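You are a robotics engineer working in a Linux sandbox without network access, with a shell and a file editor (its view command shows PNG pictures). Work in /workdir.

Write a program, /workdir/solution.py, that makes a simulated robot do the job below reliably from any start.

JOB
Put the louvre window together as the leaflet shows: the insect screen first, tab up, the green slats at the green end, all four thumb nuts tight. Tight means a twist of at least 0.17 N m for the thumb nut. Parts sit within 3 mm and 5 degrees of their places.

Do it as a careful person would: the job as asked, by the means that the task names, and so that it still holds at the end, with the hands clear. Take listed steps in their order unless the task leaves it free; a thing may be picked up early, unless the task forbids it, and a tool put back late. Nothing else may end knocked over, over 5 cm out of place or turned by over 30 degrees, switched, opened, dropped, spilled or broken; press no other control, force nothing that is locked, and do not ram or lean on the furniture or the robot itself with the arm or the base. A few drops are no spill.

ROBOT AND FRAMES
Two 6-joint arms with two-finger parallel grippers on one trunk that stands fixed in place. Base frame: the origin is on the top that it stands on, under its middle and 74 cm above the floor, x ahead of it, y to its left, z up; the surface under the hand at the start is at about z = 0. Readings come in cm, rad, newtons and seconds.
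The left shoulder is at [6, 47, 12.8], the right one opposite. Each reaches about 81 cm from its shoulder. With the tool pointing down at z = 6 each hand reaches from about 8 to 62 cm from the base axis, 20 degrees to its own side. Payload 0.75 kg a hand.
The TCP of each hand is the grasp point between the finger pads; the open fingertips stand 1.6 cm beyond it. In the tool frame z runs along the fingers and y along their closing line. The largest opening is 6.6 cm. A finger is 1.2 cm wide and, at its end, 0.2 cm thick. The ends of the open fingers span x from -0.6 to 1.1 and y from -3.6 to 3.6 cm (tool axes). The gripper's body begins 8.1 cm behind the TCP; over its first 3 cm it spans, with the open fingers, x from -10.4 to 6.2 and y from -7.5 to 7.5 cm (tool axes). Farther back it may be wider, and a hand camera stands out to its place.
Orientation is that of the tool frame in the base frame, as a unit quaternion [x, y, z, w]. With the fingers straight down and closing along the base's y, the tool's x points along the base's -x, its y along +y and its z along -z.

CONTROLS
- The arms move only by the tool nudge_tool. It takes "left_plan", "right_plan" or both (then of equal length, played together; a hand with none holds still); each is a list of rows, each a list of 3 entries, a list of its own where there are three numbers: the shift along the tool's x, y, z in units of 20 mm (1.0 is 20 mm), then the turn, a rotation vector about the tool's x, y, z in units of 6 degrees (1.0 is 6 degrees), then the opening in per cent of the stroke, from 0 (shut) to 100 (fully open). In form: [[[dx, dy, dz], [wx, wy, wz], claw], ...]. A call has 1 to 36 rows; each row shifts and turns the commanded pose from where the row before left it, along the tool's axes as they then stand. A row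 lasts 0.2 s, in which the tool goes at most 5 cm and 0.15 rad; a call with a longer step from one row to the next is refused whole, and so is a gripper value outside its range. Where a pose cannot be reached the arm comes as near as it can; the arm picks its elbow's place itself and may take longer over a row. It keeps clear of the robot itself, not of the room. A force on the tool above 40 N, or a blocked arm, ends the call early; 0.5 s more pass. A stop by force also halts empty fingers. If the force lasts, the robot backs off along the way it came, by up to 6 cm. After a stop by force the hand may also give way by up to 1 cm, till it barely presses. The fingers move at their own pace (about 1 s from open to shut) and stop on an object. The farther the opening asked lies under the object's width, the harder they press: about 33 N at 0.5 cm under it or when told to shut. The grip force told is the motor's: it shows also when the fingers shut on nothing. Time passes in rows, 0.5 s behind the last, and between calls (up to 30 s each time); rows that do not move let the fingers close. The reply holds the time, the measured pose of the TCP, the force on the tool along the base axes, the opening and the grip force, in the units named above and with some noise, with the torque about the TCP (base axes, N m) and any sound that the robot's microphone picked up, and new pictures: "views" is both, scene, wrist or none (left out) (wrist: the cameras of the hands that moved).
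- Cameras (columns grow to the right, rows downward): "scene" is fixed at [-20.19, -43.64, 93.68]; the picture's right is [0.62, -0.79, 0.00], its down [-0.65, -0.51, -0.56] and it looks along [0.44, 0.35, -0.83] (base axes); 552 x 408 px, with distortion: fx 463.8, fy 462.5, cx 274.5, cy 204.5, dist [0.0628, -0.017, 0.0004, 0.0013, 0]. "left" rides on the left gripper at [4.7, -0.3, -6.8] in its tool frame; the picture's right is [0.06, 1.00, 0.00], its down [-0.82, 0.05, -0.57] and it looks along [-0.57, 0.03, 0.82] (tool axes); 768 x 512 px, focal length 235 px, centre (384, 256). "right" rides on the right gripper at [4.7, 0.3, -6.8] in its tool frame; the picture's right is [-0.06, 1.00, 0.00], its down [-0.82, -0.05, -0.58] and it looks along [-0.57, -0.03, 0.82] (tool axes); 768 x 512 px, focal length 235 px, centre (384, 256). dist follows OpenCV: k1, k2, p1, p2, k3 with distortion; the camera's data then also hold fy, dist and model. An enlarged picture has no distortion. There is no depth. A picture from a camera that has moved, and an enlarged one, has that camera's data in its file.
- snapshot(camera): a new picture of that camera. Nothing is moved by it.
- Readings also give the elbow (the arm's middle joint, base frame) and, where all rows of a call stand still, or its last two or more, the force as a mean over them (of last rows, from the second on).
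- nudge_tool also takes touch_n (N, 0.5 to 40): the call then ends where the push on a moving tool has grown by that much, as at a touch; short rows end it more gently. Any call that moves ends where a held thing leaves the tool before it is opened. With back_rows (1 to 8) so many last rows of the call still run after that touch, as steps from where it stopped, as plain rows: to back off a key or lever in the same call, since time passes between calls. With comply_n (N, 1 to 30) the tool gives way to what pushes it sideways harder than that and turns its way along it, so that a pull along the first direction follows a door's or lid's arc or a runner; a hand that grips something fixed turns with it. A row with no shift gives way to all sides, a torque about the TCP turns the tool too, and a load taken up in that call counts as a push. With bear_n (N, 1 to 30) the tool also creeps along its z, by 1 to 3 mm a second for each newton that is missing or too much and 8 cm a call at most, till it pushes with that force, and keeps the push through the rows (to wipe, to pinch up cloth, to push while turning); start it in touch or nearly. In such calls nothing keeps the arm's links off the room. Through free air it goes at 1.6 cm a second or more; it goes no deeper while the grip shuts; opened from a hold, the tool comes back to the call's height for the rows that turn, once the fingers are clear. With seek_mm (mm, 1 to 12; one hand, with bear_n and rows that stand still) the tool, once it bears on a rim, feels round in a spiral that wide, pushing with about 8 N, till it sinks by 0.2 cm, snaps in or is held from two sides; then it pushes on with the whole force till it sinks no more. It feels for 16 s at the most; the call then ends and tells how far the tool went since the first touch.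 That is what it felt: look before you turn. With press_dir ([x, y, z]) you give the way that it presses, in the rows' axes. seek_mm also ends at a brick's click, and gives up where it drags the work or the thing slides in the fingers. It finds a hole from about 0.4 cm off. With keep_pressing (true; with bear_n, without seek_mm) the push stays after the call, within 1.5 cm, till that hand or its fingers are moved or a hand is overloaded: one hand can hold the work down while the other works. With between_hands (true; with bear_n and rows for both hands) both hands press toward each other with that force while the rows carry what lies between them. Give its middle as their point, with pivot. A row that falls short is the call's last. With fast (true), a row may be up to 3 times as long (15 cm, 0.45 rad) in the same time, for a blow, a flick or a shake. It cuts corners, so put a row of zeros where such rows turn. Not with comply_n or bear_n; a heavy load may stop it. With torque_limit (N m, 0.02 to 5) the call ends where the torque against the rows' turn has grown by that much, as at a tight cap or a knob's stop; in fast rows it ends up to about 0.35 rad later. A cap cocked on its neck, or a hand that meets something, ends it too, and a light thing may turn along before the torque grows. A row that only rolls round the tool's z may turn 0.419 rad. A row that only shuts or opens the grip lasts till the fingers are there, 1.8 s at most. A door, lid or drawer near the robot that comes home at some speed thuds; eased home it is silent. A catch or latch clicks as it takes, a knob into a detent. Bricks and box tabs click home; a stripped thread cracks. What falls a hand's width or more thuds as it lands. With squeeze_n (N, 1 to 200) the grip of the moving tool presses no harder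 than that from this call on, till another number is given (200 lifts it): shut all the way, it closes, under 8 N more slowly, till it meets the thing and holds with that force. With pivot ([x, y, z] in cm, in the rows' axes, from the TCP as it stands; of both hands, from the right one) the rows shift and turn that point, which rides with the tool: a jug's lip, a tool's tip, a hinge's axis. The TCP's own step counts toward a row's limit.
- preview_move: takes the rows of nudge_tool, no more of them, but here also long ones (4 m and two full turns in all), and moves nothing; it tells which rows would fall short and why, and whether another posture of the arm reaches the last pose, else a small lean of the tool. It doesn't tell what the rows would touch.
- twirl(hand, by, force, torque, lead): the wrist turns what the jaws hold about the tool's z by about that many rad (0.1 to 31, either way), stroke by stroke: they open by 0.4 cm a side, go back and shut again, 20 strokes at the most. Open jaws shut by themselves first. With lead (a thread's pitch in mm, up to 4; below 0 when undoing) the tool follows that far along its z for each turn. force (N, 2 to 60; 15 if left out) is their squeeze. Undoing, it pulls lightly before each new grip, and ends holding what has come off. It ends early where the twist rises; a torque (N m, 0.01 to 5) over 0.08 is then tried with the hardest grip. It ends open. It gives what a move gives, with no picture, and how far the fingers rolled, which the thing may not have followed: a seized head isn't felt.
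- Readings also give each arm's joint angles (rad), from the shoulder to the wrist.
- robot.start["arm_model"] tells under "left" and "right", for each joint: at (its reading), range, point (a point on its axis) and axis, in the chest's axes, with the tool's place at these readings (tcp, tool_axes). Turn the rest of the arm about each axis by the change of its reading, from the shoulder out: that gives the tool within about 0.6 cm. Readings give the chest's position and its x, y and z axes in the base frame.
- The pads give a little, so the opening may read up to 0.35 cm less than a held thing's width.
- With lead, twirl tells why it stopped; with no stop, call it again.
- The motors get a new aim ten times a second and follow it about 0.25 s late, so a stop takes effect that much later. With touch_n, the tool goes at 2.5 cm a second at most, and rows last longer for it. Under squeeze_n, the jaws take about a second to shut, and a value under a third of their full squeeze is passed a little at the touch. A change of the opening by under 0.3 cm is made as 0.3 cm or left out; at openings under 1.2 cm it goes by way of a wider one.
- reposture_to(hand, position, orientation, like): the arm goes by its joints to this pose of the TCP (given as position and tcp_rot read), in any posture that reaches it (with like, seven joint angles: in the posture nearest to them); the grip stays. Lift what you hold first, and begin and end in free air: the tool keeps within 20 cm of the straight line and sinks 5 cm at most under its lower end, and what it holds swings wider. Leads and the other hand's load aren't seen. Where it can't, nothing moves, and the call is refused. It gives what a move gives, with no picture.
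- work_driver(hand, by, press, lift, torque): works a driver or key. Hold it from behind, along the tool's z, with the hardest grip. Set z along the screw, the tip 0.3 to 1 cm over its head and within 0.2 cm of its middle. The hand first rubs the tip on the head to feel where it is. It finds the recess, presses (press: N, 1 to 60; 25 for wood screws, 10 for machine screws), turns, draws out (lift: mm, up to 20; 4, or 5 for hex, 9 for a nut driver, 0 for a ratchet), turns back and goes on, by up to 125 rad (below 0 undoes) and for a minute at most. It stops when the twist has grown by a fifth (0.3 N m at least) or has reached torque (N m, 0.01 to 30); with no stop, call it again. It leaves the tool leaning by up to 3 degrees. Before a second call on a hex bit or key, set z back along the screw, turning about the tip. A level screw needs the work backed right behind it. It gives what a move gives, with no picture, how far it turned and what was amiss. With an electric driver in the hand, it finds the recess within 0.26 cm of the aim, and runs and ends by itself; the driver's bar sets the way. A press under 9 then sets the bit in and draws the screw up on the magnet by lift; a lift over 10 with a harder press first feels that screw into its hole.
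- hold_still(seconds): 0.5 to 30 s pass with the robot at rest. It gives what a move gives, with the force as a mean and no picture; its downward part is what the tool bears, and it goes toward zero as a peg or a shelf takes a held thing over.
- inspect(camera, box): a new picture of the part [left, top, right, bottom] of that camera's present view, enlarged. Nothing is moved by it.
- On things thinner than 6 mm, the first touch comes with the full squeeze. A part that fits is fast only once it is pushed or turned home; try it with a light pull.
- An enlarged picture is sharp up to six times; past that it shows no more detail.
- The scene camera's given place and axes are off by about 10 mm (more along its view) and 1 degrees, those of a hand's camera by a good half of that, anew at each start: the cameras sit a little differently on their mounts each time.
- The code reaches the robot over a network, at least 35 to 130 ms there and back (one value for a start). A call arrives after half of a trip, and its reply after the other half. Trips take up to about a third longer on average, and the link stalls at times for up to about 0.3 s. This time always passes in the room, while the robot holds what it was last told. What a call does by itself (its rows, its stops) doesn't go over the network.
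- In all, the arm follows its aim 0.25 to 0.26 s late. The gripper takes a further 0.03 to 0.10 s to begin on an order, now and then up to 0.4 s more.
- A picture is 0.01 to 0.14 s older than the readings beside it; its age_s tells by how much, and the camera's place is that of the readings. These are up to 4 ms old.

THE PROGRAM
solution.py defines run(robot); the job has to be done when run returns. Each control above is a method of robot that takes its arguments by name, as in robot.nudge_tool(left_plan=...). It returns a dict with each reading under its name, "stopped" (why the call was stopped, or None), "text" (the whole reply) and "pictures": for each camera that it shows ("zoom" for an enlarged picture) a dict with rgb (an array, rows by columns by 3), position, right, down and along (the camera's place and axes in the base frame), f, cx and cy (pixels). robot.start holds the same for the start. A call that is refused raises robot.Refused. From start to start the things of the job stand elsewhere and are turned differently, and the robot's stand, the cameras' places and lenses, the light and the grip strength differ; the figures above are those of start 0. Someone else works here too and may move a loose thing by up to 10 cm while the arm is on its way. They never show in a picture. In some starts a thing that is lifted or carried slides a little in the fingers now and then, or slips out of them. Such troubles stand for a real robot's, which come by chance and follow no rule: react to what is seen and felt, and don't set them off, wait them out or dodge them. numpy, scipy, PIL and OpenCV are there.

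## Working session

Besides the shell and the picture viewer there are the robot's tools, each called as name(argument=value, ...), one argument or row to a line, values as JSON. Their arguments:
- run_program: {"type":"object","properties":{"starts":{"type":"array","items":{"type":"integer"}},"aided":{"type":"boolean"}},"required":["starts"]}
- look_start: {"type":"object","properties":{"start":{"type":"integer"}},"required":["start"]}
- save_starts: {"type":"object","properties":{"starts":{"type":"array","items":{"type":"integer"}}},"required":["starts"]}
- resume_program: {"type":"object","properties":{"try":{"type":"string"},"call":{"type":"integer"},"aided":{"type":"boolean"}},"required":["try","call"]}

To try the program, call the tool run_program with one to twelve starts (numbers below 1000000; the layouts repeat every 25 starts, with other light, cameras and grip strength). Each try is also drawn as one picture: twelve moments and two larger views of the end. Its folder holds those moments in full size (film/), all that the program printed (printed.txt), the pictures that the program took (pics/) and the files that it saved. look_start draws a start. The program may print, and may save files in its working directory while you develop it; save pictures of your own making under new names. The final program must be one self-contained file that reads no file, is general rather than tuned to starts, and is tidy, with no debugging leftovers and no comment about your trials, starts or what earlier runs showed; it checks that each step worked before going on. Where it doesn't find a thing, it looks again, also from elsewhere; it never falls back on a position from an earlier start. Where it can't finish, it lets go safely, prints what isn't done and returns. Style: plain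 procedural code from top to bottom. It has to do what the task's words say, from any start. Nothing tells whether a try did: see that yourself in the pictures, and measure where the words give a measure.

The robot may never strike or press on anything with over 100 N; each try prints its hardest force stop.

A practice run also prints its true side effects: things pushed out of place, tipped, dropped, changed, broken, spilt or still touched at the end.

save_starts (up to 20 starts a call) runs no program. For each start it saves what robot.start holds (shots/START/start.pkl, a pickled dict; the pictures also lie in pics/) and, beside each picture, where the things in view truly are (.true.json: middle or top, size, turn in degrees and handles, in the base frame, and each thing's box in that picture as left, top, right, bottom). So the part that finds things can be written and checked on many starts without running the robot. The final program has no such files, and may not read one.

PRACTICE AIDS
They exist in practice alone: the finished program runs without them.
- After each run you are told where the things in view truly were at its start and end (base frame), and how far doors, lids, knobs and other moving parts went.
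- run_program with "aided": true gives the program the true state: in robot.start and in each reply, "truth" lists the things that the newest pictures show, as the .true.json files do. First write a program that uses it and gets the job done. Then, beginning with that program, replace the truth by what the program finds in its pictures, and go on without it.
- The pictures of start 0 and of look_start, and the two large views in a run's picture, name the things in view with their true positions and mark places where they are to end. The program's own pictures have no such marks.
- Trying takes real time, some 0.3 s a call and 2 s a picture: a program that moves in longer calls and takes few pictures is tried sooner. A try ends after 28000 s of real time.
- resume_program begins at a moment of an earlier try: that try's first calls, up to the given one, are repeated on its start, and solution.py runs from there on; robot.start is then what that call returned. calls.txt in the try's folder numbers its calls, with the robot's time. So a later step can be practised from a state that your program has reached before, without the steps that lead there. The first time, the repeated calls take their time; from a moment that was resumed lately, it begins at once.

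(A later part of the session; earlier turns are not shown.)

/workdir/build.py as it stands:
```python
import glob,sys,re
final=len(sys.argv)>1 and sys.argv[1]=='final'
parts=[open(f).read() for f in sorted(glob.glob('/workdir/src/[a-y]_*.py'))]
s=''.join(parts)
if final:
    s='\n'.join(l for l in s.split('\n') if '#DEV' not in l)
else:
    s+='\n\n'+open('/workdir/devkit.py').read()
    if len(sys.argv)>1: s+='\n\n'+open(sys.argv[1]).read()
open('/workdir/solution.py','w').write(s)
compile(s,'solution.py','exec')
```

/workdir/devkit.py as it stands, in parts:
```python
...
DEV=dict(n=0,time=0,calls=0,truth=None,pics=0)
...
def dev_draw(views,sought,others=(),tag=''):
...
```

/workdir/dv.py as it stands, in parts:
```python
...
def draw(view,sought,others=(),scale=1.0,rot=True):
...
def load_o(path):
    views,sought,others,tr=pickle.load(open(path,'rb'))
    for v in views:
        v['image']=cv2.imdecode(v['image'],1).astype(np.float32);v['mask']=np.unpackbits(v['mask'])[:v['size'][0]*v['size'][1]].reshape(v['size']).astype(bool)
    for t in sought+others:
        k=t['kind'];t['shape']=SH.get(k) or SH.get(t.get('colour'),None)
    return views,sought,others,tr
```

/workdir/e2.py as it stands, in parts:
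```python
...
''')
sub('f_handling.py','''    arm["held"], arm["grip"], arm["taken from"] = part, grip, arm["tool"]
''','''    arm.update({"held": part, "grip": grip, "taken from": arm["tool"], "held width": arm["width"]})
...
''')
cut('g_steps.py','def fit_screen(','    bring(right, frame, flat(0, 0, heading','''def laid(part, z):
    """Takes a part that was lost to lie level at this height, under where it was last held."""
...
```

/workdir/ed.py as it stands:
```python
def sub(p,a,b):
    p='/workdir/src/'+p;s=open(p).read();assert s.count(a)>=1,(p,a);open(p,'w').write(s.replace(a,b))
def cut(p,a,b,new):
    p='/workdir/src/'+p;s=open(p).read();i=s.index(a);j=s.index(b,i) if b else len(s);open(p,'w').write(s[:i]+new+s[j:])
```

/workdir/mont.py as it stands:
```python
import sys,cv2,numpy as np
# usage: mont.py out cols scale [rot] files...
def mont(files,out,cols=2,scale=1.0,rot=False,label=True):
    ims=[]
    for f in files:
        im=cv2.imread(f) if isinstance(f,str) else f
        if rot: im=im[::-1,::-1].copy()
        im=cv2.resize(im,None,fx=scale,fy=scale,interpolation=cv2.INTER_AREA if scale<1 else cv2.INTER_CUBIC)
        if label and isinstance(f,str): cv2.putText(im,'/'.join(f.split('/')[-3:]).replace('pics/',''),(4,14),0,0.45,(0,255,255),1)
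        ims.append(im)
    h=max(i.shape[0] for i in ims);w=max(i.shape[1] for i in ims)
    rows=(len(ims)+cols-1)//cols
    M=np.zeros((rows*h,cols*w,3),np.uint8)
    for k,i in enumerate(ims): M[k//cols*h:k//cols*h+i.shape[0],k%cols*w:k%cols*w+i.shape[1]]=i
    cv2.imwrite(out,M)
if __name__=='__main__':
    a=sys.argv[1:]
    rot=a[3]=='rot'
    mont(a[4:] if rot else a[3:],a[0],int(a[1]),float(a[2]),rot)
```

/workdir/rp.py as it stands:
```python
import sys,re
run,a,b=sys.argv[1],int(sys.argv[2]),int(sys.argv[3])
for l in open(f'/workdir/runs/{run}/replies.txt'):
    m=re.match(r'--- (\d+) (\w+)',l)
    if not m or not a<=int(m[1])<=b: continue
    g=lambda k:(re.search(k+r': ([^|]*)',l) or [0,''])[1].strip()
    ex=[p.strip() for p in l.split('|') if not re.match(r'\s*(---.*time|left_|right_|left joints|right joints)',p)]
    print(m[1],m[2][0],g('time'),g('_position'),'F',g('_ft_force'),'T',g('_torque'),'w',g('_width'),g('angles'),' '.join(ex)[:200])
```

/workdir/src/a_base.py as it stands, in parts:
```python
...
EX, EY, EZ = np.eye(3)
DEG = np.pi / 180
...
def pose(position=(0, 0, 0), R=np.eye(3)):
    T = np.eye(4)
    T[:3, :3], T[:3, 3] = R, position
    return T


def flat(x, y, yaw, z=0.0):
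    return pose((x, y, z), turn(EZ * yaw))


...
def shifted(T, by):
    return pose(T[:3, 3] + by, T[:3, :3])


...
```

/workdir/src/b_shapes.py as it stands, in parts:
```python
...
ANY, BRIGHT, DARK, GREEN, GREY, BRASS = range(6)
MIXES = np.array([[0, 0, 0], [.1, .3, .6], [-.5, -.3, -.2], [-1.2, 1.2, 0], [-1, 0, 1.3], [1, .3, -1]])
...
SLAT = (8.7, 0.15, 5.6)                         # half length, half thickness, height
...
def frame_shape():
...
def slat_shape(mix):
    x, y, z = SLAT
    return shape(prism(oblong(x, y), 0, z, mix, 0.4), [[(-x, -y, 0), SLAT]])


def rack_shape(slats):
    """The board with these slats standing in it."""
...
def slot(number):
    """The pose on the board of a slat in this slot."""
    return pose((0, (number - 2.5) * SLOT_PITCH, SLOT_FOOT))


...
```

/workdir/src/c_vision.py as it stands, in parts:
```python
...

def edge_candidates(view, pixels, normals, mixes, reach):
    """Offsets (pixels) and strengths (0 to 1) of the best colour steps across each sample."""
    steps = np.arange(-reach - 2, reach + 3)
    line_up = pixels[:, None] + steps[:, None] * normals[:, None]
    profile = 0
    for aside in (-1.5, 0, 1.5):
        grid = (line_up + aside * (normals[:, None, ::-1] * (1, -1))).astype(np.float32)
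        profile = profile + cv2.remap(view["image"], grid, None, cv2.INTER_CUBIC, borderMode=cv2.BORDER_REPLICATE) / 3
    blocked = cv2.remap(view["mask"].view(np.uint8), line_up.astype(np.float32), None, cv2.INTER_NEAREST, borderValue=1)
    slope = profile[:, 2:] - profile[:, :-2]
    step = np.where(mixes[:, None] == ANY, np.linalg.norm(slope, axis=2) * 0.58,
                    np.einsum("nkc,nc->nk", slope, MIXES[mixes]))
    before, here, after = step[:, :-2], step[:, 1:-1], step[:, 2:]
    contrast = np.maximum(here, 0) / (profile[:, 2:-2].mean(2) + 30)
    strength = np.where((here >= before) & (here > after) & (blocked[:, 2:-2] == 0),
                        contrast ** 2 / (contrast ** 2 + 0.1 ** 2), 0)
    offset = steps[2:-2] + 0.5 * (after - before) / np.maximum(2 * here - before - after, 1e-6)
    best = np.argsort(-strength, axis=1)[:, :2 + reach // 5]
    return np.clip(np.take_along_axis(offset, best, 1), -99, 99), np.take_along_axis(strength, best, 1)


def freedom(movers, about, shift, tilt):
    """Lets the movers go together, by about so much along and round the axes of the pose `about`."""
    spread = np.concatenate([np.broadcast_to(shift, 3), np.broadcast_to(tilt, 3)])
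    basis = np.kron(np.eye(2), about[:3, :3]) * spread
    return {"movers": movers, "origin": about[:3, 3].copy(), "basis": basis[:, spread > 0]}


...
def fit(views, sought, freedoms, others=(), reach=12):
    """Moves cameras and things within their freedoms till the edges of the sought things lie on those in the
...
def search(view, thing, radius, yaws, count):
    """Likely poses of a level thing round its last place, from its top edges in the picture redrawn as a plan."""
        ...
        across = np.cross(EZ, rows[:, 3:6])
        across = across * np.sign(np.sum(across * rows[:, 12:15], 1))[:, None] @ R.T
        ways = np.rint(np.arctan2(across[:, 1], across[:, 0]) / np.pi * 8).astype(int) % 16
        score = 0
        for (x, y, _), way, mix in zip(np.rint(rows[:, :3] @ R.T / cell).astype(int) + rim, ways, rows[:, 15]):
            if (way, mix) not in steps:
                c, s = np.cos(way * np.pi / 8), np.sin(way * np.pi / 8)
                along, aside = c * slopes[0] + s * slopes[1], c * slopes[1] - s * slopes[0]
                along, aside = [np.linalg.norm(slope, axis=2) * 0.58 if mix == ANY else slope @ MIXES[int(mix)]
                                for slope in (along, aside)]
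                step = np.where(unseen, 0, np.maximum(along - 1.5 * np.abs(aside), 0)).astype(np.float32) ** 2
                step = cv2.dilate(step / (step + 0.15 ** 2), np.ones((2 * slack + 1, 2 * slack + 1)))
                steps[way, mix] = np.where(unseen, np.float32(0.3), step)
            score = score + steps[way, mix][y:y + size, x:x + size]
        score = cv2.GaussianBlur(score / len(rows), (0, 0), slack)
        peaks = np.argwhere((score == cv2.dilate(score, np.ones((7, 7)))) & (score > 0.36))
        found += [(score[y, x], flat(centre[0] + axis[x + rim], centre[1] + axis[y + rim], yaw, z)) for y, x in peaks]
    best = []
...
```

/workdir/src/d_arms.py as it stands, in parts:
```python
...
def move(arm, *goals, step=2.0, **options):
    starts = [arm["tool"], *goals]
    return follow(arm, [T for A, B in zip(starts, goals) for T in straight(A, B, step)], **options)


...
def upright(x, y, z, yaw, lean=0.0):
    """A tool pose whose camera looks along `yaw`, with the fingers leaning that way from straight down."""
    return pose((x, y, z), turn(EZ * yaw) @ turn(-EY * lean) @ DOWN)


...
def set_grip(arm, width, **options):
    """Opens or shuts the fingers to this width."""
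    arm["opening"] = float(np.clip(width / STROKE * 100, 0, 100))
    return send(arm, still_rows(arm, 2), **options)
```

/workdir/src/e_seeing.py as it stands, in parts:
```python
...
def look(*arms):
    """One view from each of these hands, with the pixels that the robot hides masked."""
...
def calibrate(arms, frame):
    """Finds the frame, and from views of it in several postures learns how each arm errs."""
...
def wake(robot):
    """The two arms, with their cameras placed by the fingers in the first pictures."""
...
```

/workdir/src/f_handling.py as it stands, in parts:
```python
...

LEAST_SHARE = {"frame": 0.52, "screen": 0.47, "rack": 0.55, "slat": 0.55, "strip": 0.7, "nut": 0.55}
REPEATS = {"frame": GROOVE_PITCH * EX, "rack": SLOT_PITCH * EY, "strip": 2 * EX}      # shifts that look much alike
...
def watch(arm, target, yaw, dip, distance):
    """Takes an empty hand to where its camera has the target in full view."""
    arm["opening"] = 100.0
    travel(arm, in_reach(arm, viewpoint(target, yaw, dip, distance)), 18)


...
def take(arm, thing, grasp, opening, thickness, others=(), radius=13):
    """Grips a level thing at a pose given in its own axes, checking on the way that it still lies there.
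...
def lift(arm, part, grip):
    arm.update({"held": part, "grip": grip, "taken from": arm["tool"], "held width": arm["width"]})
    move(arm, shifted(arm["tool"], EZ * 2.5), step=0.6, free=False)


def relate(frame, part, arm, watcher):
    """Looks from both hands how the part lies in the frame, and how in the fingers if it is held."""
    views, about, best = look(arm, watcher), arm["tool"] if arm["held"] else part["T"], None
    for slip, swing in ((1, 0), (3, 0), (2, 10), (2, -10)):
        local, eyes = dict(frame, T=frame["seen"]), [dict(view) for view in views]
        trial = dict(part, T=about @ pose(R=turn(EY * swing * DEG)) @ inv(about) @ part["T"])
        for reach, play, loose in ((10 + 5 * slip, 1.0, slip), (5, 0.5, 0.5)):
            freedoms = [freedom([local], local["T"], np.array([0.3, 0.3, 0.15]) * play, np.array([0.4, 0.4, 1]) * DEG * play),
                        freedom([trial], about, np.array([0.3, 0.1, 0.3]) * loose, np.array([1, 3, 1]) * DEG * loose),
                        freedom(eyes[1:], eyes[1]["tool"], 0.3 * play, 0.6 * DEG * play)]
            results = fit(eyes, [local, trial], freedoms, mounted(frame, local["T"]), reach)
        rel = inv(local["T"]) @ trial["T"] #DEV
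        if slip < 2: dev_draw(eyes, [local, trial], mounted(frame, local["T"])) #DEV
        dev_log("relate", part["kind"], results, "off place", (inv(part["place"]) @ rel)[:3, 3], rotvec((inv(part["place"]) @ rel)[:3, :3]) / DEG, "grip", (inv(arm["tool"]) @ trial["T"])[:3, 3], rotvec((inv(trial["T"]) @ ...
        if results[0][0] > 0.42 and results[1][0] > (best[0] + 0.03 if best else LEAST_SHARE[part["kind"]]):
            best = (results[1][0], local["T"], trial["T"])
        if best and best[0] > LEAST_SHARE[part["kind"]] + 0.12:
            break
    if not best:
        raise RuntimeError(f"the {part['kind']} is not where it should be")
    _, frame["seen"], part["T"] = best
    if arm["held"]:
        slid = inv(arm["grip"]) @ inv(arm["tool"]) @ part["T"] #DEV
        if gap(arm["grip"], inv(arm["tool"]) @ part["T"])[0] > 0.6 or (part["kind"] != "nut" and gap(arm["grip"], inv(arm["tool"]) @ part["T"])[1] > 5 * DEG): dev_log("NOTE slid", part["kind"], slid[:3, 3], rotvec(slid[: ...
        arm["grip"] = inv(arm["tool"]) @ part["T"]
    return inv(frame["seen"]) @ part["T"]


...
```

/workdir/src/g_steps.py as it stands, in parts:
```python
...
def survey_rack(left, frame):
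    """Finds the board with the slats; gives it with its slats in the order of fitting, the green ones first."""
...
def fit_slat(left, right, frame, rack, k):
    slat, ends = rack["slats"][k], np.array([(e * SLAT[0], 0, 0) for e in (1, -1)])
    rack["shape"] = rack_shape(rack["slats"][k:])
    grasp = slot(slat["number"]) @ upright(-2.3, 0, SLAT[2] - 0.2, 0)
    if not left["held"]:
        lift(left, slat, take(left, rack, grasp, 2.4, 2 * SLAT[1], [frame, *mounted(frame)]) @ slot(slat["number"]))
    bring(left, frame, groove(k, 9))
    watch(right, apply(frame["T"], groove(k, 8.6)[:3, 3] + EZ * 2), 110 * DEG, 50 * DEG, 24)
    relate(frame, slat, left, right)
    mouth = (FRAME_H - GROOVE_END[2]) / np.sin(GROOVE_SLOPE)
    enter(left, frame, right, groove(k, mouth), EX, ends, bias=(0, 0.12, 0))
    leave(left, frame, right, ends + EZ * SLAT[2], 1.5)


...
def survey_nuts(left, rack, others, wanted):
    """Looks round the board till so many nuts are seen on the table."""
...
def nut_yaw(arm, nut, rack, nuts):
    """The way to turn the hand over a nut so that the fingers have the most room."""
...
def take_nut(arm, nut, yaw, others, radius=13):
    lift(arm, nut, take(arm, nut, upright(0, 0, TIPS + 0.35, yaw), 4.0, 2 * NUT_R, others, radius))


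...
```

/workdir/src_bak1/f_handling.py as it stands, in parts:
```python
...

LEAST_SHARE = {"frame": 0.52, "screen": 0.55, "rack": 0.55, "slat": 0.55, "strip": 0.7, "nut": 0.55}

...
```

View /workdir/v/a.png

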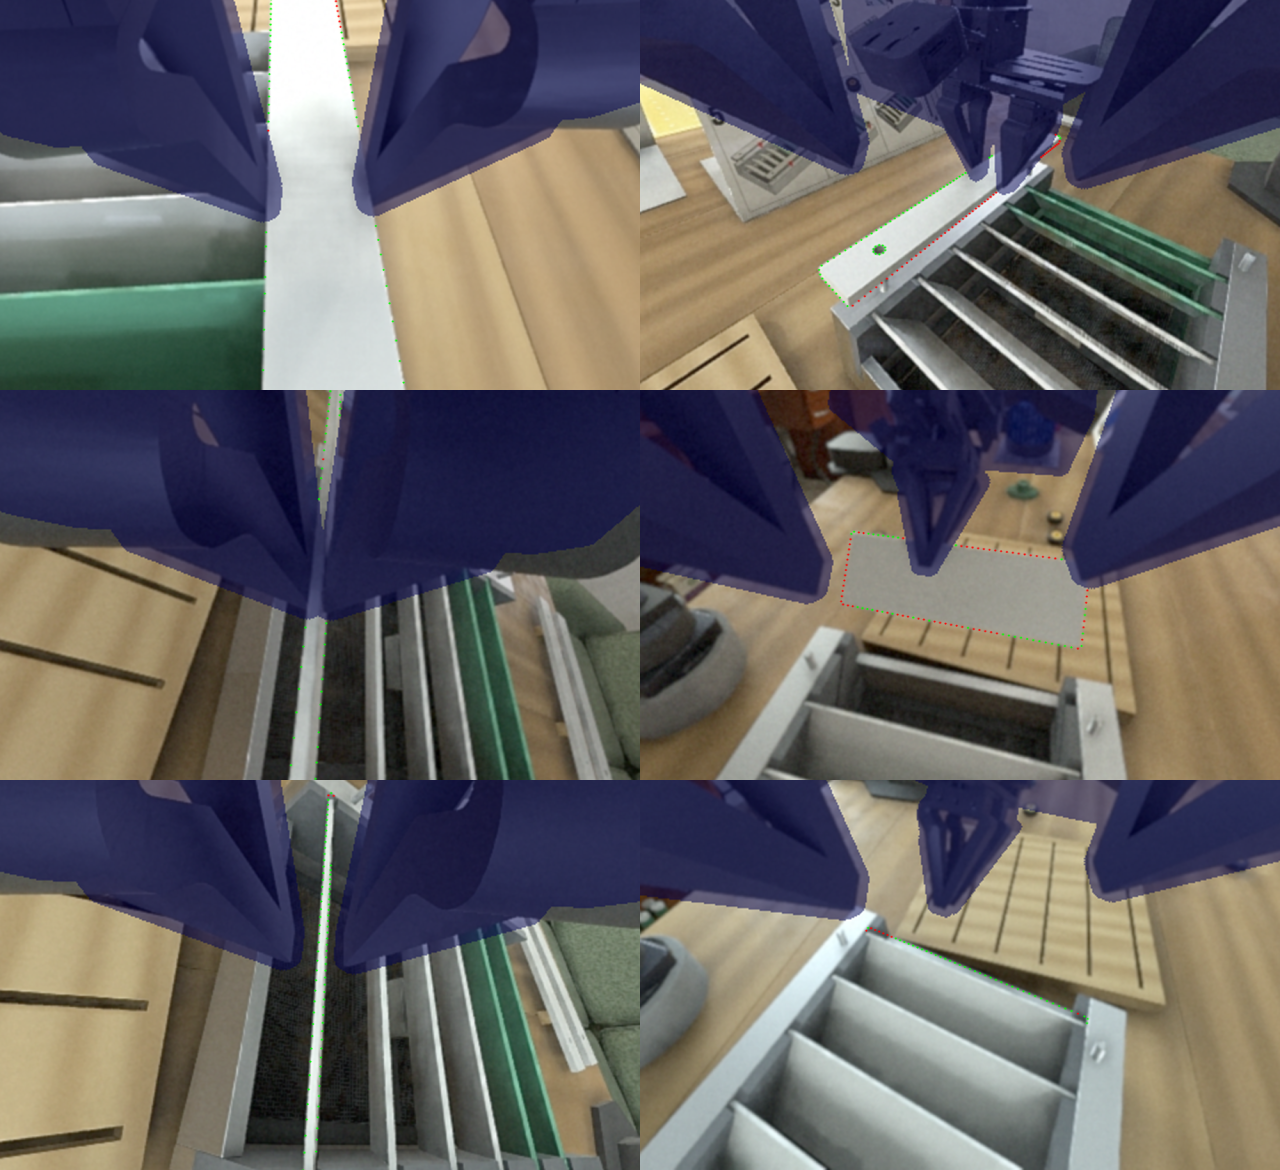

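```bash
cd /workdir && sed -n '/SAVED slat0/,/SAVED slat2/p' runs/034_start4/log.txt | grep -v settle | cut -c1-150; python3 rp.py 034_start4 108 111; python3 rp.py 034_start4 311 314; grep -h "thud\|sound" runs/034_start*/replies.txt | sed 's/.*|\([^|]*\(thud\|sound\)[^|]*\).*/\1/' | sort | uniq -c; sed -n 110,111p runs/034_start4/replies.txt | sed 's/.*joints allow[^|]*|//' 
```

```text
 102  214.6 SAVED slat0
 105  221.2 spot rack 132.55 ((0.88 240 [30.58 20.96] -84.22) (0.88 240 [30.59 20.96] -84.20) (0.83 173 [30.25 24.35] -84.35))
 108  226.1 spot rack 63.80 ((0.74 120 [30.57 20.92] -84.33))
 109  227.5 gripped rack 0.21 [0.01 -0.05 -0.03]
 110  229.3 STOP left stopped in row 5 (left hand): the held thing left the tool; the commanded pose is now the measured one
 111  230.9 NOTE lost slat [24.05 22.73 15.64] from [24.03 22.60 5.89]
 111  230.9 NOTE retry the slat slipped out of the fingers
 120  246.6 spot frame 294.80 ((0.66 536 [24.95 -5.14] -84.68) (0.66 536 [24.97 -5.08] -84.73) (0.66 536 [24.99 -5.08] -84.75))
 125  258.7 spot rack 131.45 ((0.73 240 [30.56 20.95] -84.16) (0.73 240 [30.55 20.94] -84.18) (0.66 180 [30.36 22.66] -84.23))
 128  263.5 spot rack 63.25 ((0.54 118 [30.57 20.92] -84.27))
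 132  269.1 spot rack 122.65 ((0.69 240 [30.56 20.98] -84.27) (0.69 240 [30.58 20.96] -84.22) (0.69 240 [30.58 20.94] -84.20))
 135  273.9 spot rack 61.60 ((0.54 119 [30.57 20.93] -84.18))
 139  279.5 spot rack 132.00 ((0.70 240 [30.55 20.95] -84.27) (0.70 240 [30.54 20.94] -84.29) (0.60 175 [30.05 25.90] -84.61))
 142  284.3 spot rack 64.90 ((0.55 119 [30.59 20.93] -84.11))
 143  285.7 gripped rack 0.21 [0.08 -0.07 -0.06]
 149  301.6 relate slat ((0.61 639) (0.77 149)) off place [-1.19 0.45 9.45] [1.04 4.68 0.24] grip [-1.44 0.01 4.67] [-0.03 -4.14 -0.04] frame [25.13 -
 149  301.6 NOTE slid slat [-0.91 0.01 0.79] [0.03 4.14 0.04]
 156  317.0 relate slat ((0.62 556) (0.77 155)) off place [-0.07 0.10 4.86] [-0.45 0.21 0.06] grip [-1.46 -0.01 4.78] [0.31 -0.16 0.08] frame [25.14 -
 156  317.0 entered slat [1.00 0.94] (-1.10 4.80 0.00)
 161  324.1 relate slat ((0.63 701) (0.79 160)) off place [-0.09 0.13 -0.03] [0.66 -0.05 -0.04] grip [-0.90 0.83 11.54] [-0.26 0.17 -0.15] frame [25.1
 161  324.1 left slat [0.09 0.07 0.04]
 161  324.1 SAVED slat1
 164  332.5 spot rack 130.35 ((0.86 245 [30.59 20.94] -84.27) (0.86 219 [30.59 20.94] -84.29) (0.79 181 [30.45 22.32] -84.31))
 167  337.3 spot rack 54.45 ((0.86 99 [30.59 20.96] -84.30))
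 168  338.7 gripped rack 0.21 [-0.05 0.01 -0.07]
 174  350.8 relate slat ((0.66 722) (0.79 155)) off place [-0.13 0.08 8.87] [0.44 -0.26 0.55] grip [-2.24 0.00 5.40] [0.10 0.24 -0.18] frame [25.12 -5
 179  360.6 relate slat ((0.66 675) (0.78 160)) off place [-0.07 0.04 5.04] [-0.38 -0.36 -0.04] grip [-2.27 -0.03 5.40] [0.44 0.01 -0.08] frame [25.14
 179  360.6 entered slat [0.74 0.85] (-0.90 3.10 -0.40)
 184  367.9 relate slat ((0.66 819) (0.85 117)) off place [-0.05 0.20 -0.04] [1.46 -0.01 0.08] grip [-2.37 0.46 11.80] [-1.50 0.04 -0.28] frame [25.12
 184  367.9 left slat [0.05 0.07 0.05]
 184  367.9 SAVED slat2
108 l 226.1 [24.22, 22.05, 5.83] F [-0.9, -1.0, -0.4] T [-0.02, -0.03, 0.0] w 2.45 [0.951, -0.009, 0.0, 2.183, -0.023, 0.941, -0.576] 
109 l 227.5 [24.22, 22.05, 5.84] F [-0.2, -1.1, 0.2] T [0.0, -0.03, 0.0] w 0.21 [0.951, -0.009, 0.0, 2.183, -0.023, 0.941, -0.576] 
110 l 229.3 [24.22, 22.16, 8.16] F [0.3, 0.0, -3.4] T [-0.04, -0.08, 0.01] w 0.21 [0.951, -0.054, 0.0, 2.147, -0.023, 1.025, -0.572] 
111 l 230.9 [24.31, 22.23, 15.58] F [0.8, -0.3, -3.0] T [-0.03, -0.01, -0.01] w 0.0 [0.949, -0.15, 0.0, 1.983, -0.024, 1.288, -0.567] stopped in row 5 (left hand): the held thing left the tool; the commanded pose is now the measured one
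311 r 611.6 [31.76, -46.33, 2.88] F [0.0, -0.1, 0.1] T [0.01, 0.02, -0.03] w 3.99 [0.028, -0.072, 0.0, 2.384, -0.002, 0.836, 0.323] 
312 r 612.9 [31.77, -46.34, 2.89] F [0.3, 0.3, 0.0] T [0.0, 0.13, 0.0] w 3.04 [0.028, -0.072, 0.0, 2.384, -0.003, 0.836, 0.323] 
313 r 614.6 [31.73, -46.34, 5.27] F [0.3, -0.7, -4.8] T [-0.01, -0.06, 0.01] w 3.04 [0.028, -0.129, 0.0, 2.347, -0.003, 0.937, 0.323] 
314 r 616.2 [31.63, -46.34, 12.33] F [-0.7, 0.3, -2.5] T [-0.02, -0.08, 0.0] w 0.0 [0.028, -0.26, 0.0, 2.208, -0.002, 1.208, 0.323] stopped in row 5 (right hand): the held thing left the tool; the commanded pose is now the measured one
--- 110 left time: 229.3 | left_position: [24.22, 22.16, 8.16] | left_tcp_rot: [0.694, 0.72, 0.007, 0.014] | left_ft_force: [0.3, 0.0, -3.4] | left_torque: [-0.04, -0.08, 0.01] | left_width: 0.21 | left_gripper_force: 23.2 | left_joint angles: [0.951, -0.054, 0.0, 2.147, -0.023, 1.025, -0.572] | left_elbow: [8.49, 43.52, 43.11] | left joints allow a turn about the tool's z of: [2.443, -3.491]
 stopped in row 5 (left hand): the held thing left the tool; the commanded pose is now the measured one
```

```bash
cd /workdir && cat > t2.py <<'E'
from dv import *
ims=[]
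for c in (105,125,128,132):
    f=sorted(glob.glob(f'runs/034_start4/o/{c:04d}_*.pkl'))[0]
    v,s,o,tr=load_o(f)
    ims.append(cv2.resize(draw(v[0],[],[]),(640,427)))
    print(c,[(t['centre'],t['yaw'],t['tilt'],t['foot_top_z']) for t in tr if t['name']=='green slat'])
cv2.imwrite('v/a.png',np.vstack([np.hstack(ims[:2]),np.hstack(ims[2:])]))
E
python3 t2.py
```

```text
105 [([24.6, 20.3, 3.3], -85.0, 0, [0.5, 6.1]), ([37.1, 21.5, 3.3], -85.0, 0, [0.5, 6.1])]
125 [([24.3, 21.0, 4.0], -84.0, 6, [0.5, 7.4]), ([37.1, 21.5, 3.3], -85.0, 0, [0.5, 6.1])]
128 [([24.3, 21.0, 4.0], -84.0, 6, [0.5, 7.4]), ([37.1, 21.5, 3.3], -85.0, 0, [0.5, 6.1])]
132 [([24.3, 21.0, 4.0], -84.0, 6, [0.5, 7.4]), ([37.1, 21.5, 3.3], -85.0, 0, [0.5, 6.1])]
```

View /workdir/v/a.png

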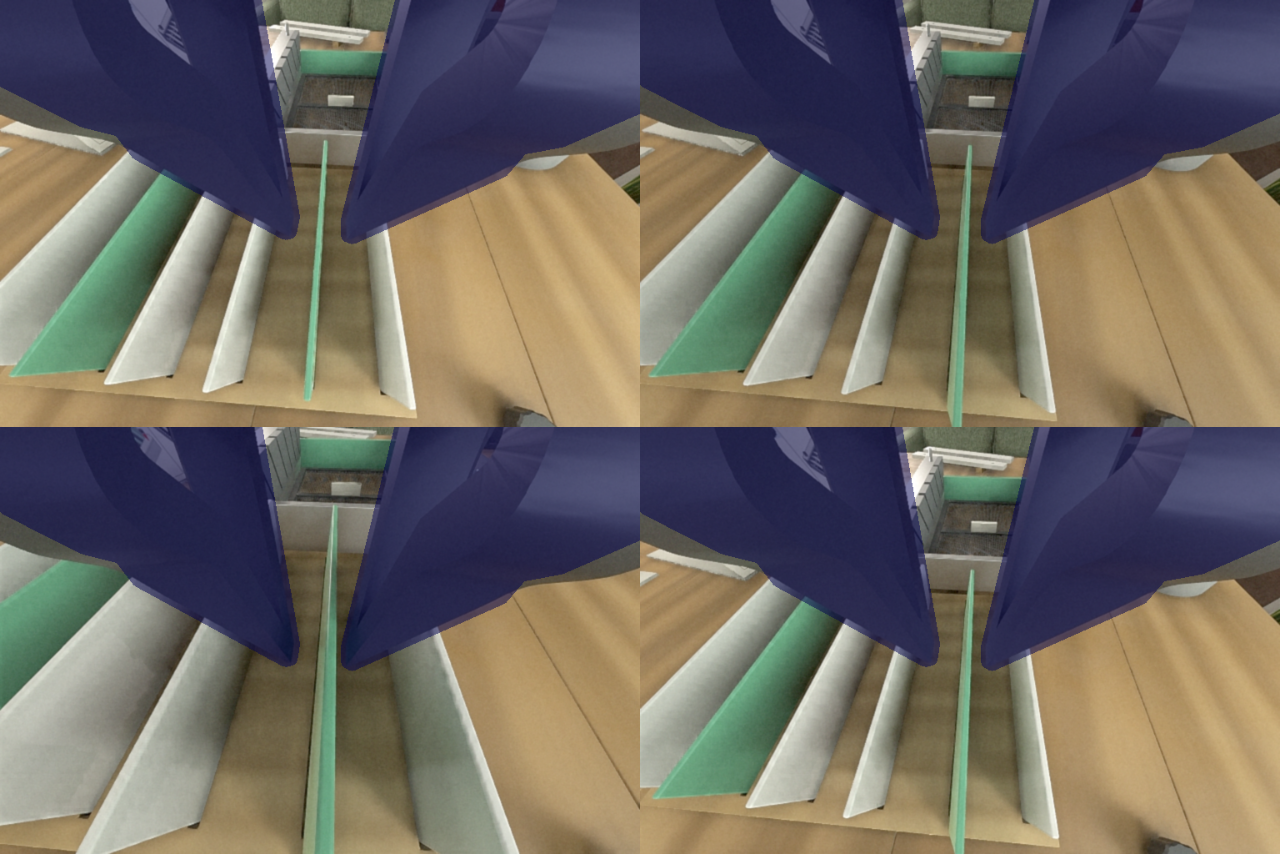

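```bash
cd /workdir && sed -n '/SAVED slat0/,/SAVED slat1/p' runs/034_start13/log.txt | grep -v settle | cut -c1-170; grep -h calibrated runs/034_start*/log.txt | cut -c12-95; grep -h "relate nut" runs/034_start*/log.txt | python3 -c "
import sys,re,numpy as np
a=np.array([[float(x) for x in re.search(r'grip \[(\S+) (\S+) (\S+)\]',l).groups()] for l in sys.stdin]); a=a[a[:,2]<4]
print(len(a),np.percentile(a,[0,5,50,95,100],axis=0).T.round(2).tolist())"
cat > t3.py <<'E'
from dv import *
import re,random
src=open('src/c_vision.py').read()
random.seed(1)
fs=sorted(glob.glob('runs/034_start*/o/*.pkl'));random.shuffle(fs)
data={}
for f in fs[:700]:
    v,s,o,tr=pickle.load(open(f,'rb'))
    if not s: continue
    k=s[-1]['kind']+('W' if s[-1].get('mix')==ANY else '')+str(len(v))
    if k[:4]=='rack' or len(data.setdefault(k,[]))>=14: continue
    v,s,o,tr=load_o(f)
    for t in s+o:
        if t['kind']=='slat': t['shape']=slat_shape(t['mix'])
    o=[t for t in o if t['shape']]
    data[k].append((v,s,o))
for boost in (1,1.6,2.2):
    exec(src.replace('np.linalg.norm(slope, axis=2) * 0.58,',f'np.linalg.norm(slope*{boost}-slope.mean(2,keepdims=True)*{boost-1}, axis=2) * 0.58,'))
    for k in sorted(data):
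        if k[:3]=='nut' or k[:5]=='strip' or k=='slat2': continue
        tr=[];fa=[]
        for v,s,o in data[k]:
            for off,out in (((0,0,0),tr),((1.5,1.2,1.5 if len(v)>1 else 0),fa),((-1.5,-1.2,0),fa)):
                t=dict(s[-1],T=s[-1]['T']@pose(off))
                out.append(fit(v,[t],[freedom([t],t['T'],.2,.5*DEG)],s[:-1]+o,reach=4)[0][0])
        print(boost,k,len(tr),np.percentile(tr,[0,20,50]),np.percentile(fa,[50,90,100]))
E
python3 t3.py
```

```text
  96  206.6 SAVED slat0
  99  213.5 spot rack 146.30 ((0.87 266 [31.36 19.17] -93.94) (0.87 266 [31.38 19.20] -93.90) (0.76 191 [31.70 23.98] -93.98))
 102  218.3 spot rack 101.20 ((0.84 185 [31.39 19.17] -93.89))
 103  219.8 gripped rack 0.24 [0.04 0.04 -0.00]
 109  235.8 relate slat ((0.61 575) (0.31 170)) off place [-0.72 0.53 7.98] [0.98 4.37 0.39] grip [-1.92 0.04 6.04] [-0.31 -3.87 -0.54] frame [25.50 -7.18 0.07] [-0.09 -0
 109  235.8 relate slat ((0.62 588) (0.76 172)) off place [-0.79 0.48 7.05] [0.36 4.46 0.29] grip [-1.87 -0.02 6.96] [0.31 -3.97 -0.45] frame [25.50 -7.18 0.07] [-0.10 -0
 109  235.8 NOTE slid slat [-0.47 -0.02 -1.56] [-0.31 3.97 0.45]
 115  248.4 relate slat ((0.62 546) (0.68 167)) off place [-0.06 0.07 4.89] [-0.39 -0.22 0.08] grip [-1.89 -0.08 6.96] [0.61 0.09 0.12] frame [25.54 -7.18 0.09] [-0.00 -0
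 115  248.4 entered slat [0.91 0.98] (-1.30 3.90 -1.10)
 120  255.4 relate slat ((0.61 679) (0.75 160)) off place [0.09 0.17 -0.02] [0.79 0.01 0.03] grip [-1.54 0.45 13.45] [-0.57 -0.36 -0.51] frame [25.48 -7.13 0.06] [-0.23 0
 120  255.4 left slat [0.09 0.10 0.02]
 120  255.4 SAVED slat1
 calibrated [0.85 0.90 0.58 1.01 1.18 1.68 0.69 1.17 1.06 0.68 1.06 1.26] (([-0.31 0
 calibrated [0.77 0.53 0.82 0.99 1.49 1.40 0.85 0.82 1.08 0.93 1.26 1.05] (([-0.52 -
 calibrated [0.54 1.18 0.93 1.51 0.79 1.00 0.45 0.70 0.61 1.06 0.70 0.70] (([0.32 0.
 calibrated [0.69 1.16 1.48 1.42 0.96 1.04 0.47 0.43 0.68 0.88 0.78 0.84] (([-0.33 0
 calibrated [1.01 0.88 0.83 1.18 2.06 1.60 0.86 1.00 0.78 0.98 1.86 1.26] (([-2.35 -
 calibrated [0.92 1.14 0.98 1.92 1.77 0.98 0.97 1.09 1.32 1.19 1.36 1.30] (([-0.88 0
 calibrated [0.95 0.83 0.58 0.55 1.24 1.28 0.56 0.67 1.30 0.75 0.92 1.26] (([-1.06 0
 calibrated [0.96 0.87 0.59 1.30 1.52 1.03 0.85 0.95 0.95 0.98 1.40 1.38] (([-1.11 -
 calibrated [0.82 0.67 0.50 1.06 0.95 0.81 0.73 0.90 0.55 2.09 1.95 1.23] (([-0.72 0
 calibrated [0.86 0.54 2.60 1.39 0.77 0.86 0.88 1.10 1.26 0.47 0.64 1.40] (([2.03 0.
 calibrated [1.02 0.80 0.34 1.08 1.05 1.04 0.87 1.27 0.50 0.85 1.20 1.47] (([-1.09 0
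 calibrated [1.11 0.77 0.62 1.18 1.38 0.87 1.00 1.27 1.02 1.03 1.69 1.35] (([-1.55 -
90 [[-0.29, -0.13, 0.01, 0.13, 0.22], [-0.02, -0.02, 0.0, 0.01, 0.02], [1.8, 1.82, 1.98, 2.13, 2.32]]
1 frame1 14 [0.56 0.67 0.74] [0.1  0.2  0.27]
1 screen1 14 [0.54 0.71 0.76] [0.28 0.4  0.48]
1 screen2 14 [0.53 0.62 0.67] [0.26 0.37 0.47]
1 slatW2 14 [0.53 0.68 0.77] [0.22 0.33 0.4 ]
1.6 frame1 14 [0.57 0.68 0.75] [0.1  0.2  0.27]
1.6 screen1 14 [0.67 0.77 0.82] [0.28 0.4  0.48]
1.6 screen2 14 [0.58 0.63 0.71] [0.27 0.39 0.47]
1.6 slatW2 14 [0.61 0.71 0.77] [0.22 0.34 0.42]
2.2 frame1 14 [0.58 0.68 0.75] [0.1  0.21 0.27]
2.2 screen1 14 [0.73 0.82 0.86] [0.29 0.4  0.48]
2.2 screen2 14 [0.6  0.64 0.72] [0.28 0.39 0.45]
2.2 slatW2 14 [0.66 0.75 0.79] [0.23 0.35 0.43]
```

```bash
cd /workdir && cat > e3.py <<'E'
from ed import *
sub('c_vision.py','''def edge_candidates(''','''def step_size(change):
    """How large a change of colour is; a change of hue counts for more than one of brightness."""
    return 0.58 * np.linalg.norm(2.2 * change - 1.2 * change.mean(-1, keepdims=True), axis=-1)


def edge_candidates(''')
sub('c_vision.py','''    step = np.where(mixes[:, None] == ANY, np.linalg.norm(slope, axis=2) * 0.58,
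                    np.einsum("nkc,nc->nk", slope, MIXES[mixes]))
''','''    step = np.where(mixes[:, None] == ANY, step_size(slope), np.einsum("nkc,nc->nk", slope, MIXES[mixes]))
''')
sub('c_vision.py','''[np.linalg.norm(slope, axis=2) * 0.58 if mix == ANY else slope @ MIXES[int(mix)]
                                for slope in (along, aside)]''','''[step_size(slope) if mix == ANY else slope @ MIXES[int(mix)] for slope in (along, aside)]''')
sub('f_handling.py','"screen": 0.47,','"screen": 0.55,')
sub('f_handling.py','''(best[0] + 0.03 if best else LEAST_SHARE[part["kind"]])''','''(best[0] + 0.03 if best else 0.47)''')
sub('f_handling.py','''best[0] > LEAST_SHARE[part["kind"]] + 0.12:''','''best[0] > max(LEAST_SHARE[part["kind"]], 0.6) + 0.1:''')
sub('g_steps.py','upright(-2.3, 0, SLAT[2] - 0.2, 0)','upright(-2.3, 0, SLAT[2] - 1.4, 0)')
sub('g_steps.py','110 * DEG, 50 * DEG, 24)','110 * DEG, (50 if k < 5 else 38) * DEG, 24)')
E
python3 e3.py
cat > x9.py <<'E'
def run(robot):
    rng=np.random.default_rng(int(abs(robot.start['left_position'][0]*1000+robot.start['right_position'][1]*100)))
    left, right = arms = wake(robot)
    frame = {"kind": "frame", "shape": frame_shape(), "T": flat(31, -5, 0), "parts": []}
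    calibrate(arms, frame)
    rack = survey_rack(left, frame)
    nuts = survey_nuts(left, rack, [frame], 4)
    def drop(part,h):
        move(left,shifted(left['taken from'],EZ*h))
        left['held']=None
        set_grip(left,left['width']+0.5)
        left['opening']=60
        move(left,shifted(left['tool'],EZ*6))
        c=part['T'][:3,3]*(1,1,0)+EZ*2
        vs=[]
        for yaw,dip in ((-90,65),(-30,55),(-130,55)) if part['kind']=='slat' else ((-60,60),(0,50)):
            watch(left,c,yaw*DEG,dip*DEG,24)
            vs+=look(left)
        dev_draw(vs,[dict(part)],[frame,rack],'drop')
        t=min([t for t in DEV['truth'] if t['name'].endswith(part['kind'])],key=lambda t:np.hypot(*(np.array(t['centre'][:2])-c[:2]))-10*(t['tilt']>0))
        print(part['kind'],round(h,1),c[:2].round(1),t['centre'],t['yaw'],t['tilt'],t['foot_top_z'])
    for nut in nuts:
        try:
            if np.linalg.norm((nut['T'][:3,3]-left['shoulder'])[:2])<16: continue
            take_nut(left, nut, nut_yaw(left, nut, rack, nuts), [frame])
            drop(nut,rng.uniform(2.5,6))
        except RuntimeError as e: print(e)
    LEAST_SHARE['rack']=0.42
    for k in (1,0):
        slat=rack['slats'][k]
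        try:
            grasp = slot(slat["number"]) @ upright(-2.3, 0, SLAT[2] - 1.4, 0)
            lift(left, slat, take(left, rack, grasp, 2.4, 2 * SLAT[1], [frame]) @ slot(slat["number"]))
            rack['shape']=rack_shape(rack['slats'][:k]+rack['slats'][2:])
            drop(slat,rng.uniform(3,7))
        except RuntimeError as e: print(e)
E
python3 build.py x9.py
```

```text
(no output)
```

run_program(
  starts=[2,5,8,9],
  aided=true,
)

```text
start 2: the program ran to its end; ended at 324 s after 166 calls; force stops 0; side effects: none; picture: runs/035_start2/film.png
truly, at the start (base frame, cm): louvre frame middle [34.0, -1.9, 4.4], turned -88.0 degrees; insect screen middle [26.7, -23.7, 1.0], turned -86.0 degrees; white slat middle [20.5, 21.5, 3.3], turned -90.0 degrees; white slat middle [28.9, 21.5, 3.3], turned -90.0 degrees; white slat middle [33.1, 21.5, 3.3], turned -90.0 degrees; white slat middle [41.5, 21.5, 3.3], turned -90.0 degrees; green slat middle [24.7, 21.5, 3.3], turned -90.0 degrees; green slat middle [37.3, 21.5, 3.3], turned -90.0 degrees; cover strip middle [39.1, -38.9, 1.6], turned -85.0 degrees; cover strip middle [39.6, -45.1, 1.6], turned -85.0 degrees; thumb nut middle [8.6, 23.8, 0.8], turned 42.0 degrees; thumb nut middle [24.5, 37.7, 0.8], turned -95.0 degrees; thumb nut middle [46.5, 32.4, 0.8], turned -130.0 degrees; thumb nut middle [39.1, 41.1, 0.8], turned 157.0 degrees; slat board middle [31.0, 21.5, 0.9], turned -90.0 degrees; leaflet middle [66.7, -12.9, 13.3], turned -91.0 degrees
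truly, at the end (base frame, cm): louvre frame middle [34.0, -1.9, 4.4], turned -88.0 degrees; insect screen middle [26.7, -23.7, 1.0], turned -86.0 degrees; white slat middle [20.4, 21.5, 3.3], turned -90.0 degrees; white slat middle [28.8, 21.5, 3.3], turned -90.0 degrees; white slat middle [33.0, 21.5, 3.3], turned -90.0 degrees; white slat middle [41.4, 21.5, 3.3], turned -90.0 degrees; green slat middle [24.6, 21.4, 3.3], turned -90.0 degrees; green slat middle [37.1, 21.6, 3.3], turned -90.0 degrees; cover strip middle [39.1, -38.9, 1.6], turned -85.0 degrees; cover strip middle [39.6, -45.1, 1.6], turned -85.0 degrees; thumb nut middle [8.8, 23.8, 0.8], turned 47.0 degrees; thumb nut middle [24.6, 37.7, 0.8], turned -100.0 degrees; thumb nut middle [46.4, 32.5, 0.8], turned -122.0 degrees; thumb nut middle [39.4, 44.6, 0.8], turned -168.0 degrees; slat board middle [30.8, 21.5, 0.9], turned -90.0 degrees; corroded impeller middle [26.0, 48.0, 1.2], turned -70.0 degrees
nut 5.2 [39.3 41.2] [39.4, 44.6, 0.8] -168.0 180 [0.0, 1.6]
nut 3.2 [24.9 37.6] [24.6, 37.7, 0.8] -100.0 0 [0.0, 1.6]
nut 3.5 [47.  32.6] [46.4, 32.5, 0.8] -122.0 0 [0.0, 1.6]
nut 5.4 [ 9.2 23.5] [8.8, 23.8, 0.8] 47.0 0 [0.0, 1.6]
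slat 3.8 [37.6 21.5] [37.1, 21.6, 3.3] -90.0 0 [0.5, 6.1]
slat 3.8 [25.  21.3] [24.6, 21.4, 3.3] -90.0 0 [0.5, 6.1]

start 5: the program ran to its end; ended at 308 s after 158 calls; force stops 0; side effects: none; picture: runs/035_start5/film.png
truly, at the start (base frame, cm): louvre frame middle [34.3, -4.0, 4.4], turned -91.0 degrees; insect screen middle [35.0, -28.0, 1.0], turned -94.0 degrees; white slat middle [18.6, 20.0, 3.3], turned -92.0 degrees; white slat middle [27.0, 19.8, 3.3], turned -92.0 degrees; white slat middle [31.2, 19.6, 3.3], turned -92.0 degrees; white slat middle [39.6, 19.4, 3.3], turned -92.0 degrees; green slat middle [22.8, 19.9, 3.3], turned -92.0 degrees; green slat middle [35.4, 19.5, 3.3], turned -92.0 degrees; cover strip middle [30.9, -41.7, 1.6], turned -92.0 degrees; cover strip middle [30.7, -47.9, 1.6], turned -92.0 degrees; thumb nut middle [28.6, 41.2, 0.8], turned 173.0 degrees; thumb nut middle [24.9, 35.6, 0.8], turned -88.0 degrees; thumb nut middle [35.7, 40.0, 0.8], turned -74.0 degrees; thumb nut middle [35.7, 33.9, 0.8], turned -4.0 degrees; slat board middle [29.1, 19.7, 0.9], turned -92.0 degrees; leaflet middle [61.7, -10.4, 13.3], turned -92.0 degrees
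truly, at the end (base frame, cm): louvre frame middle [34.3, -4.0, 4.4], turned -91.0 degrees; insect screen middle [35.0, -28.0, 1.0], turned -94.0 degrees; white slat middle [18.3, 20.0, 3.3], turned -92.0 degrees; white slat middle [26.9, 19.8, 3.3], turned -92.0 degrees; white slat middle [31.1, 19.6, 3.3], turned -92.0 degrees; white slat middle [39.5, 19.4, 3.3], turned -92.0 degrees; green slat middle [20.7, 19.9, 3.4], turned -92.0 degrees; green slat middle [35.3, 19.6, 3.3], turned -92.0 degrees; cover strip middle [30.9, -41.7, 1.6], turned -92.0 degrees; cover strip middle [30.7, -47.9, 1.6], turned -92.0 degrees; thumb nut middle [28.5, 35.8, 0.8], turned 179.0 degrees; thumb nut middle [20.0, 31.4, 0.8], turned 9.0 degrees; thumb nut middle [36.3, 44.7, 0.8], turned 70.0 degrees; thumb nut middle [35.6, 33.7, 0.8], turned -9.0 degrees; slat board middle [29.0, 19.7, 0.9], turned -92.0 degrees; strip rest middle [30.8, -44.8, 0.6], turned -92.0 degrees
nut 3.1 [35.6 33.8] [35.6, 33.7, 0.8] -9.0 0 [0.0, 1.6]
nut 5.4 [35.6 40.1] [36.3, 44.7, 0.8] 70.0 180 [0.0, 1.6]
nut 5.9 [28.5 41.2] [28.5, 35.8, 0.8] 179.0 180 [0.0, 1.6]
nut 5.7 [24.7 35.5] [28.5, 35.8, 0.8] 179.0 180 [0.0, 1.6]
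slat 4.7 [35.2 19.4] [35.3, 19.6, 3.3] -92.0 0 [0.5, 6.1]
slat 5.8 [22.6 19.7] [20.7, 19.9, 3.4] -92.0 52 [1.6, 5.3]

start 8: the program ran to its end; ended at 332 s after 167 calls; force stops 0; side effects: none; picture: runs/035_start8/film.png
truly, at the start (base frame, cm): louvre frame middle [36.0, -3.7, 4.4], turned -92.0 degrees; insect screen middle [35.5, -24.9, 1.0], turned -91.0 degrees; white slat middle [16.7, 22.2, 3.3], turned -97.0 degrees; white slat middle [25.0, 21.1, 3.3], turned -97.0 degrees; white slat middle [29.2, 20.6, 3.3], turned -97.0 degrees; white slat middle [37.5, 19.6, 3.3], turned -97.0 degrees; green slat middle [20.8, 21.6, 3.3], turned -97.0 degrees; green slat middle [33.3, 20.1, 3.3], turned -97.0 degrees; cover strip middle [35.0, -38.8, 1.6], turned -93.0 degrees; cover strip middle [34.7, -45.0, 1.6], turned -93.0 degrees; thumb nut middle [6.6, 22.7, 0.8], turned -9.0 degrees; thumb nut middle [19.8, 35.6, 0.8], turned -54.0 degrees; thumb nut middle [44.7, 27.6, 0.8], turned -111.0 degrees; thumb nut middle [50.2, 34.3, 0.8], turned 85.0 degrees; slat board middle [27.1, 20.9, 0.9], turned -97.0 degrees; leaflet middle [67.1, -12.3, 13.3], turned -105.0 degrees
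truly, at the end (base frame, cm): louvre frame middle [36.0, -3.7, 4.4], turned -92.0 degrees; insect screen middle [35.5, -24.9, 1.0], turned -91.0 degrees; white slat middle [16.7, 22.2, 3.3], turned -97.0 degrees; white slat middle [25.0, 21.1, 3.3], turned -97.0 degrees; white slat middle [29.2, 20.6, 3.3], turned -97.0 degrees; white slat middle [37.5, 19.6, 3.3], turned -97.0 degrees; green slat middle [20.8, 21.6, 3.3], turned -97.0 degrees; green slat middle [33.5, 20.0, 3.3], turned -97.0 degrees; cover strip middle [35.0, -38.8, 1.6], turned -93.0 degrees; cover strip middle [34.7, -45.0, 1.6], turned -93.0 degrees; thumb nut middle [6.6, 22.7, 0.8], turned -17.0 degrees; thumb nut middle [19.7, 35.6, 0.8], turned -55.0 degrees; thumb nut middle [44.9, 27.6, 0.8], turned -106.0 degrees; thumb nut middle [50.2, 34.4, 0.8], turned 93.0 degrees; slat board middle [27.1, 20.9, 0.9], turned -97.0 degrees; strip rest middle [34.8, -41.9, 0.6], turned -93.0 degrees
nut 2.6 [20.  35.4] [19.7, 35.6, 0.8] -55.0 0 [0.0, 1.6]
nut 5.8 [45.2 27.7] [44.9, 27.6, 0.8] -106.0 0 [0.0, 1.6]
nut 4.5 [50.5 34.6] [50.2, 34.4, 0.8] 93.0 0 [0.0, 1.6]
nut 5.5 [ 6.8 22.3] [6.6, 22.7, 0.8] -17.0 0 [0.0, 1.6]
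slat 3.3 [33.7 20. ] [33.5, 20.0, 3.3] -97.0 4 [0.5, 6.1]
slat 5.1 [21.1 21.4] [20.8, 21.6, 3.3] -97.0 0 [0.5, 6.1]

start 9: the program ran to its end; ended at 379 s after 202 calls; force stops 6, the hardest at 62 N; side effects: none; picture: runs/035_start9/film.png
truly, at the start (base frame, cm): louvre frame middle [36.6, -3.6, 4.4], turned -93.0 degrees; insect screen middle [38.8, -25.4, 1.0], turned -89.0 degrees; white slat middle [26.3, 21.8, 3.3], turned -95.0 degrees; white slat middle [34.7, 21.1, 3.3], turned -95.0 degrees; white slat middle [38.8, 20.8, 3.3], turned -95.0 degrees; white slat middle [47.2, 20.1, 3.3], turned -95.0 degrees; green slat middle [30.5, 21.5, 3.3], turned -95.0 degrees; green slat middle [43.0, 20.5, 3.3], turned -95.0 degrees; cover strip middle [36.3, -39.8, 1.6], turned -79.0 degrees; cover strip middle [37.5, -45.9, 1.6], turned -79.0 degrees; thumb nut middle [17.4, 26.0, 0.8], turned -122.0 degrees; thumb nut middle [19.9, 32.0, 0.8], turned -101.0 degrees; thumb nut middle [22.7, 38.6, 0.8], turned -128.0 degrees; thumb nut middle [33.9, 38.1, 0.8], turned 160.0 degrees; slat board middle [36.7, 21.0, 0.9], turned -95.0 degrees; leaflet middle [66.3, -13.4, 13.3], turned -85.0 degrees
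truly, at the end (base frame, cm): louvre frame middle [36.6, -3.6, 4.4], turned -93.0 degrees; insect screen middle [38.8, -25.4, 1.0], turned -89.0 degrees; white slat middle [26.3, 21.8, 3.3], turned -95.0 degrees; white slat middle [34.7, 21.1, 3.3], turned -95.0 degrees; white slat middle [38.7, 20.8, 3.3], turned -95.0 degrees; white slat middle [47.3, 20.1, 3.3], turned -95.0 degrees; green slat middle [30.6, 21.6, 3.3], turned -95.0 degrees; green slat middle [41.0, 20.6, 3.5], turned -95.0 degrees; cover strip middle [36.3, -39.8, 1.6], turned -79.0 degrees; cover strip middle [37.5, -45.9, 1.6], turned -79.0 degrees; thumb nut middle [12.7, 22.5, 0.8], turned 14.0 degrees; thumb nut middle [21.8, 35.6, 0.8], turned 39.0 degrees; thumb nut middle [22.5, 38.0, 0.8], turned -128.0 degrees; thumb nut middle [31.9, 33.2, 0.8], turned 154.0 degrees; slat board middle [36.8, 21.0, 0.9], turned -95.0 degrees; strip rest middle [36.9, -42.8, 0.6], turned -79.0 degrees
nut 4.4 [34.3 38.3] [31.9, 33.2, 0.8] 154.0 180 [0.0, 1.6]
nut 3.7 [20.3 32. ] [22.0, 36.0, 0.8] 42.0 180 [0.0, 1.6]
nut 3.9 [17.9 25.9] [12.7, 22.5, 0.8] 14.0 180 [0.0, 1.6]
the nut could not be gripped
slat 5.8 [43.7 20.6] [41.0, 20.6, 3.4] -95.0 52 [1.6, 5.3]
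slat 4.5 [30.9 21.5] [38.7, 20.8, 3.3] -95.0 5 [0.5, 6.1]
```

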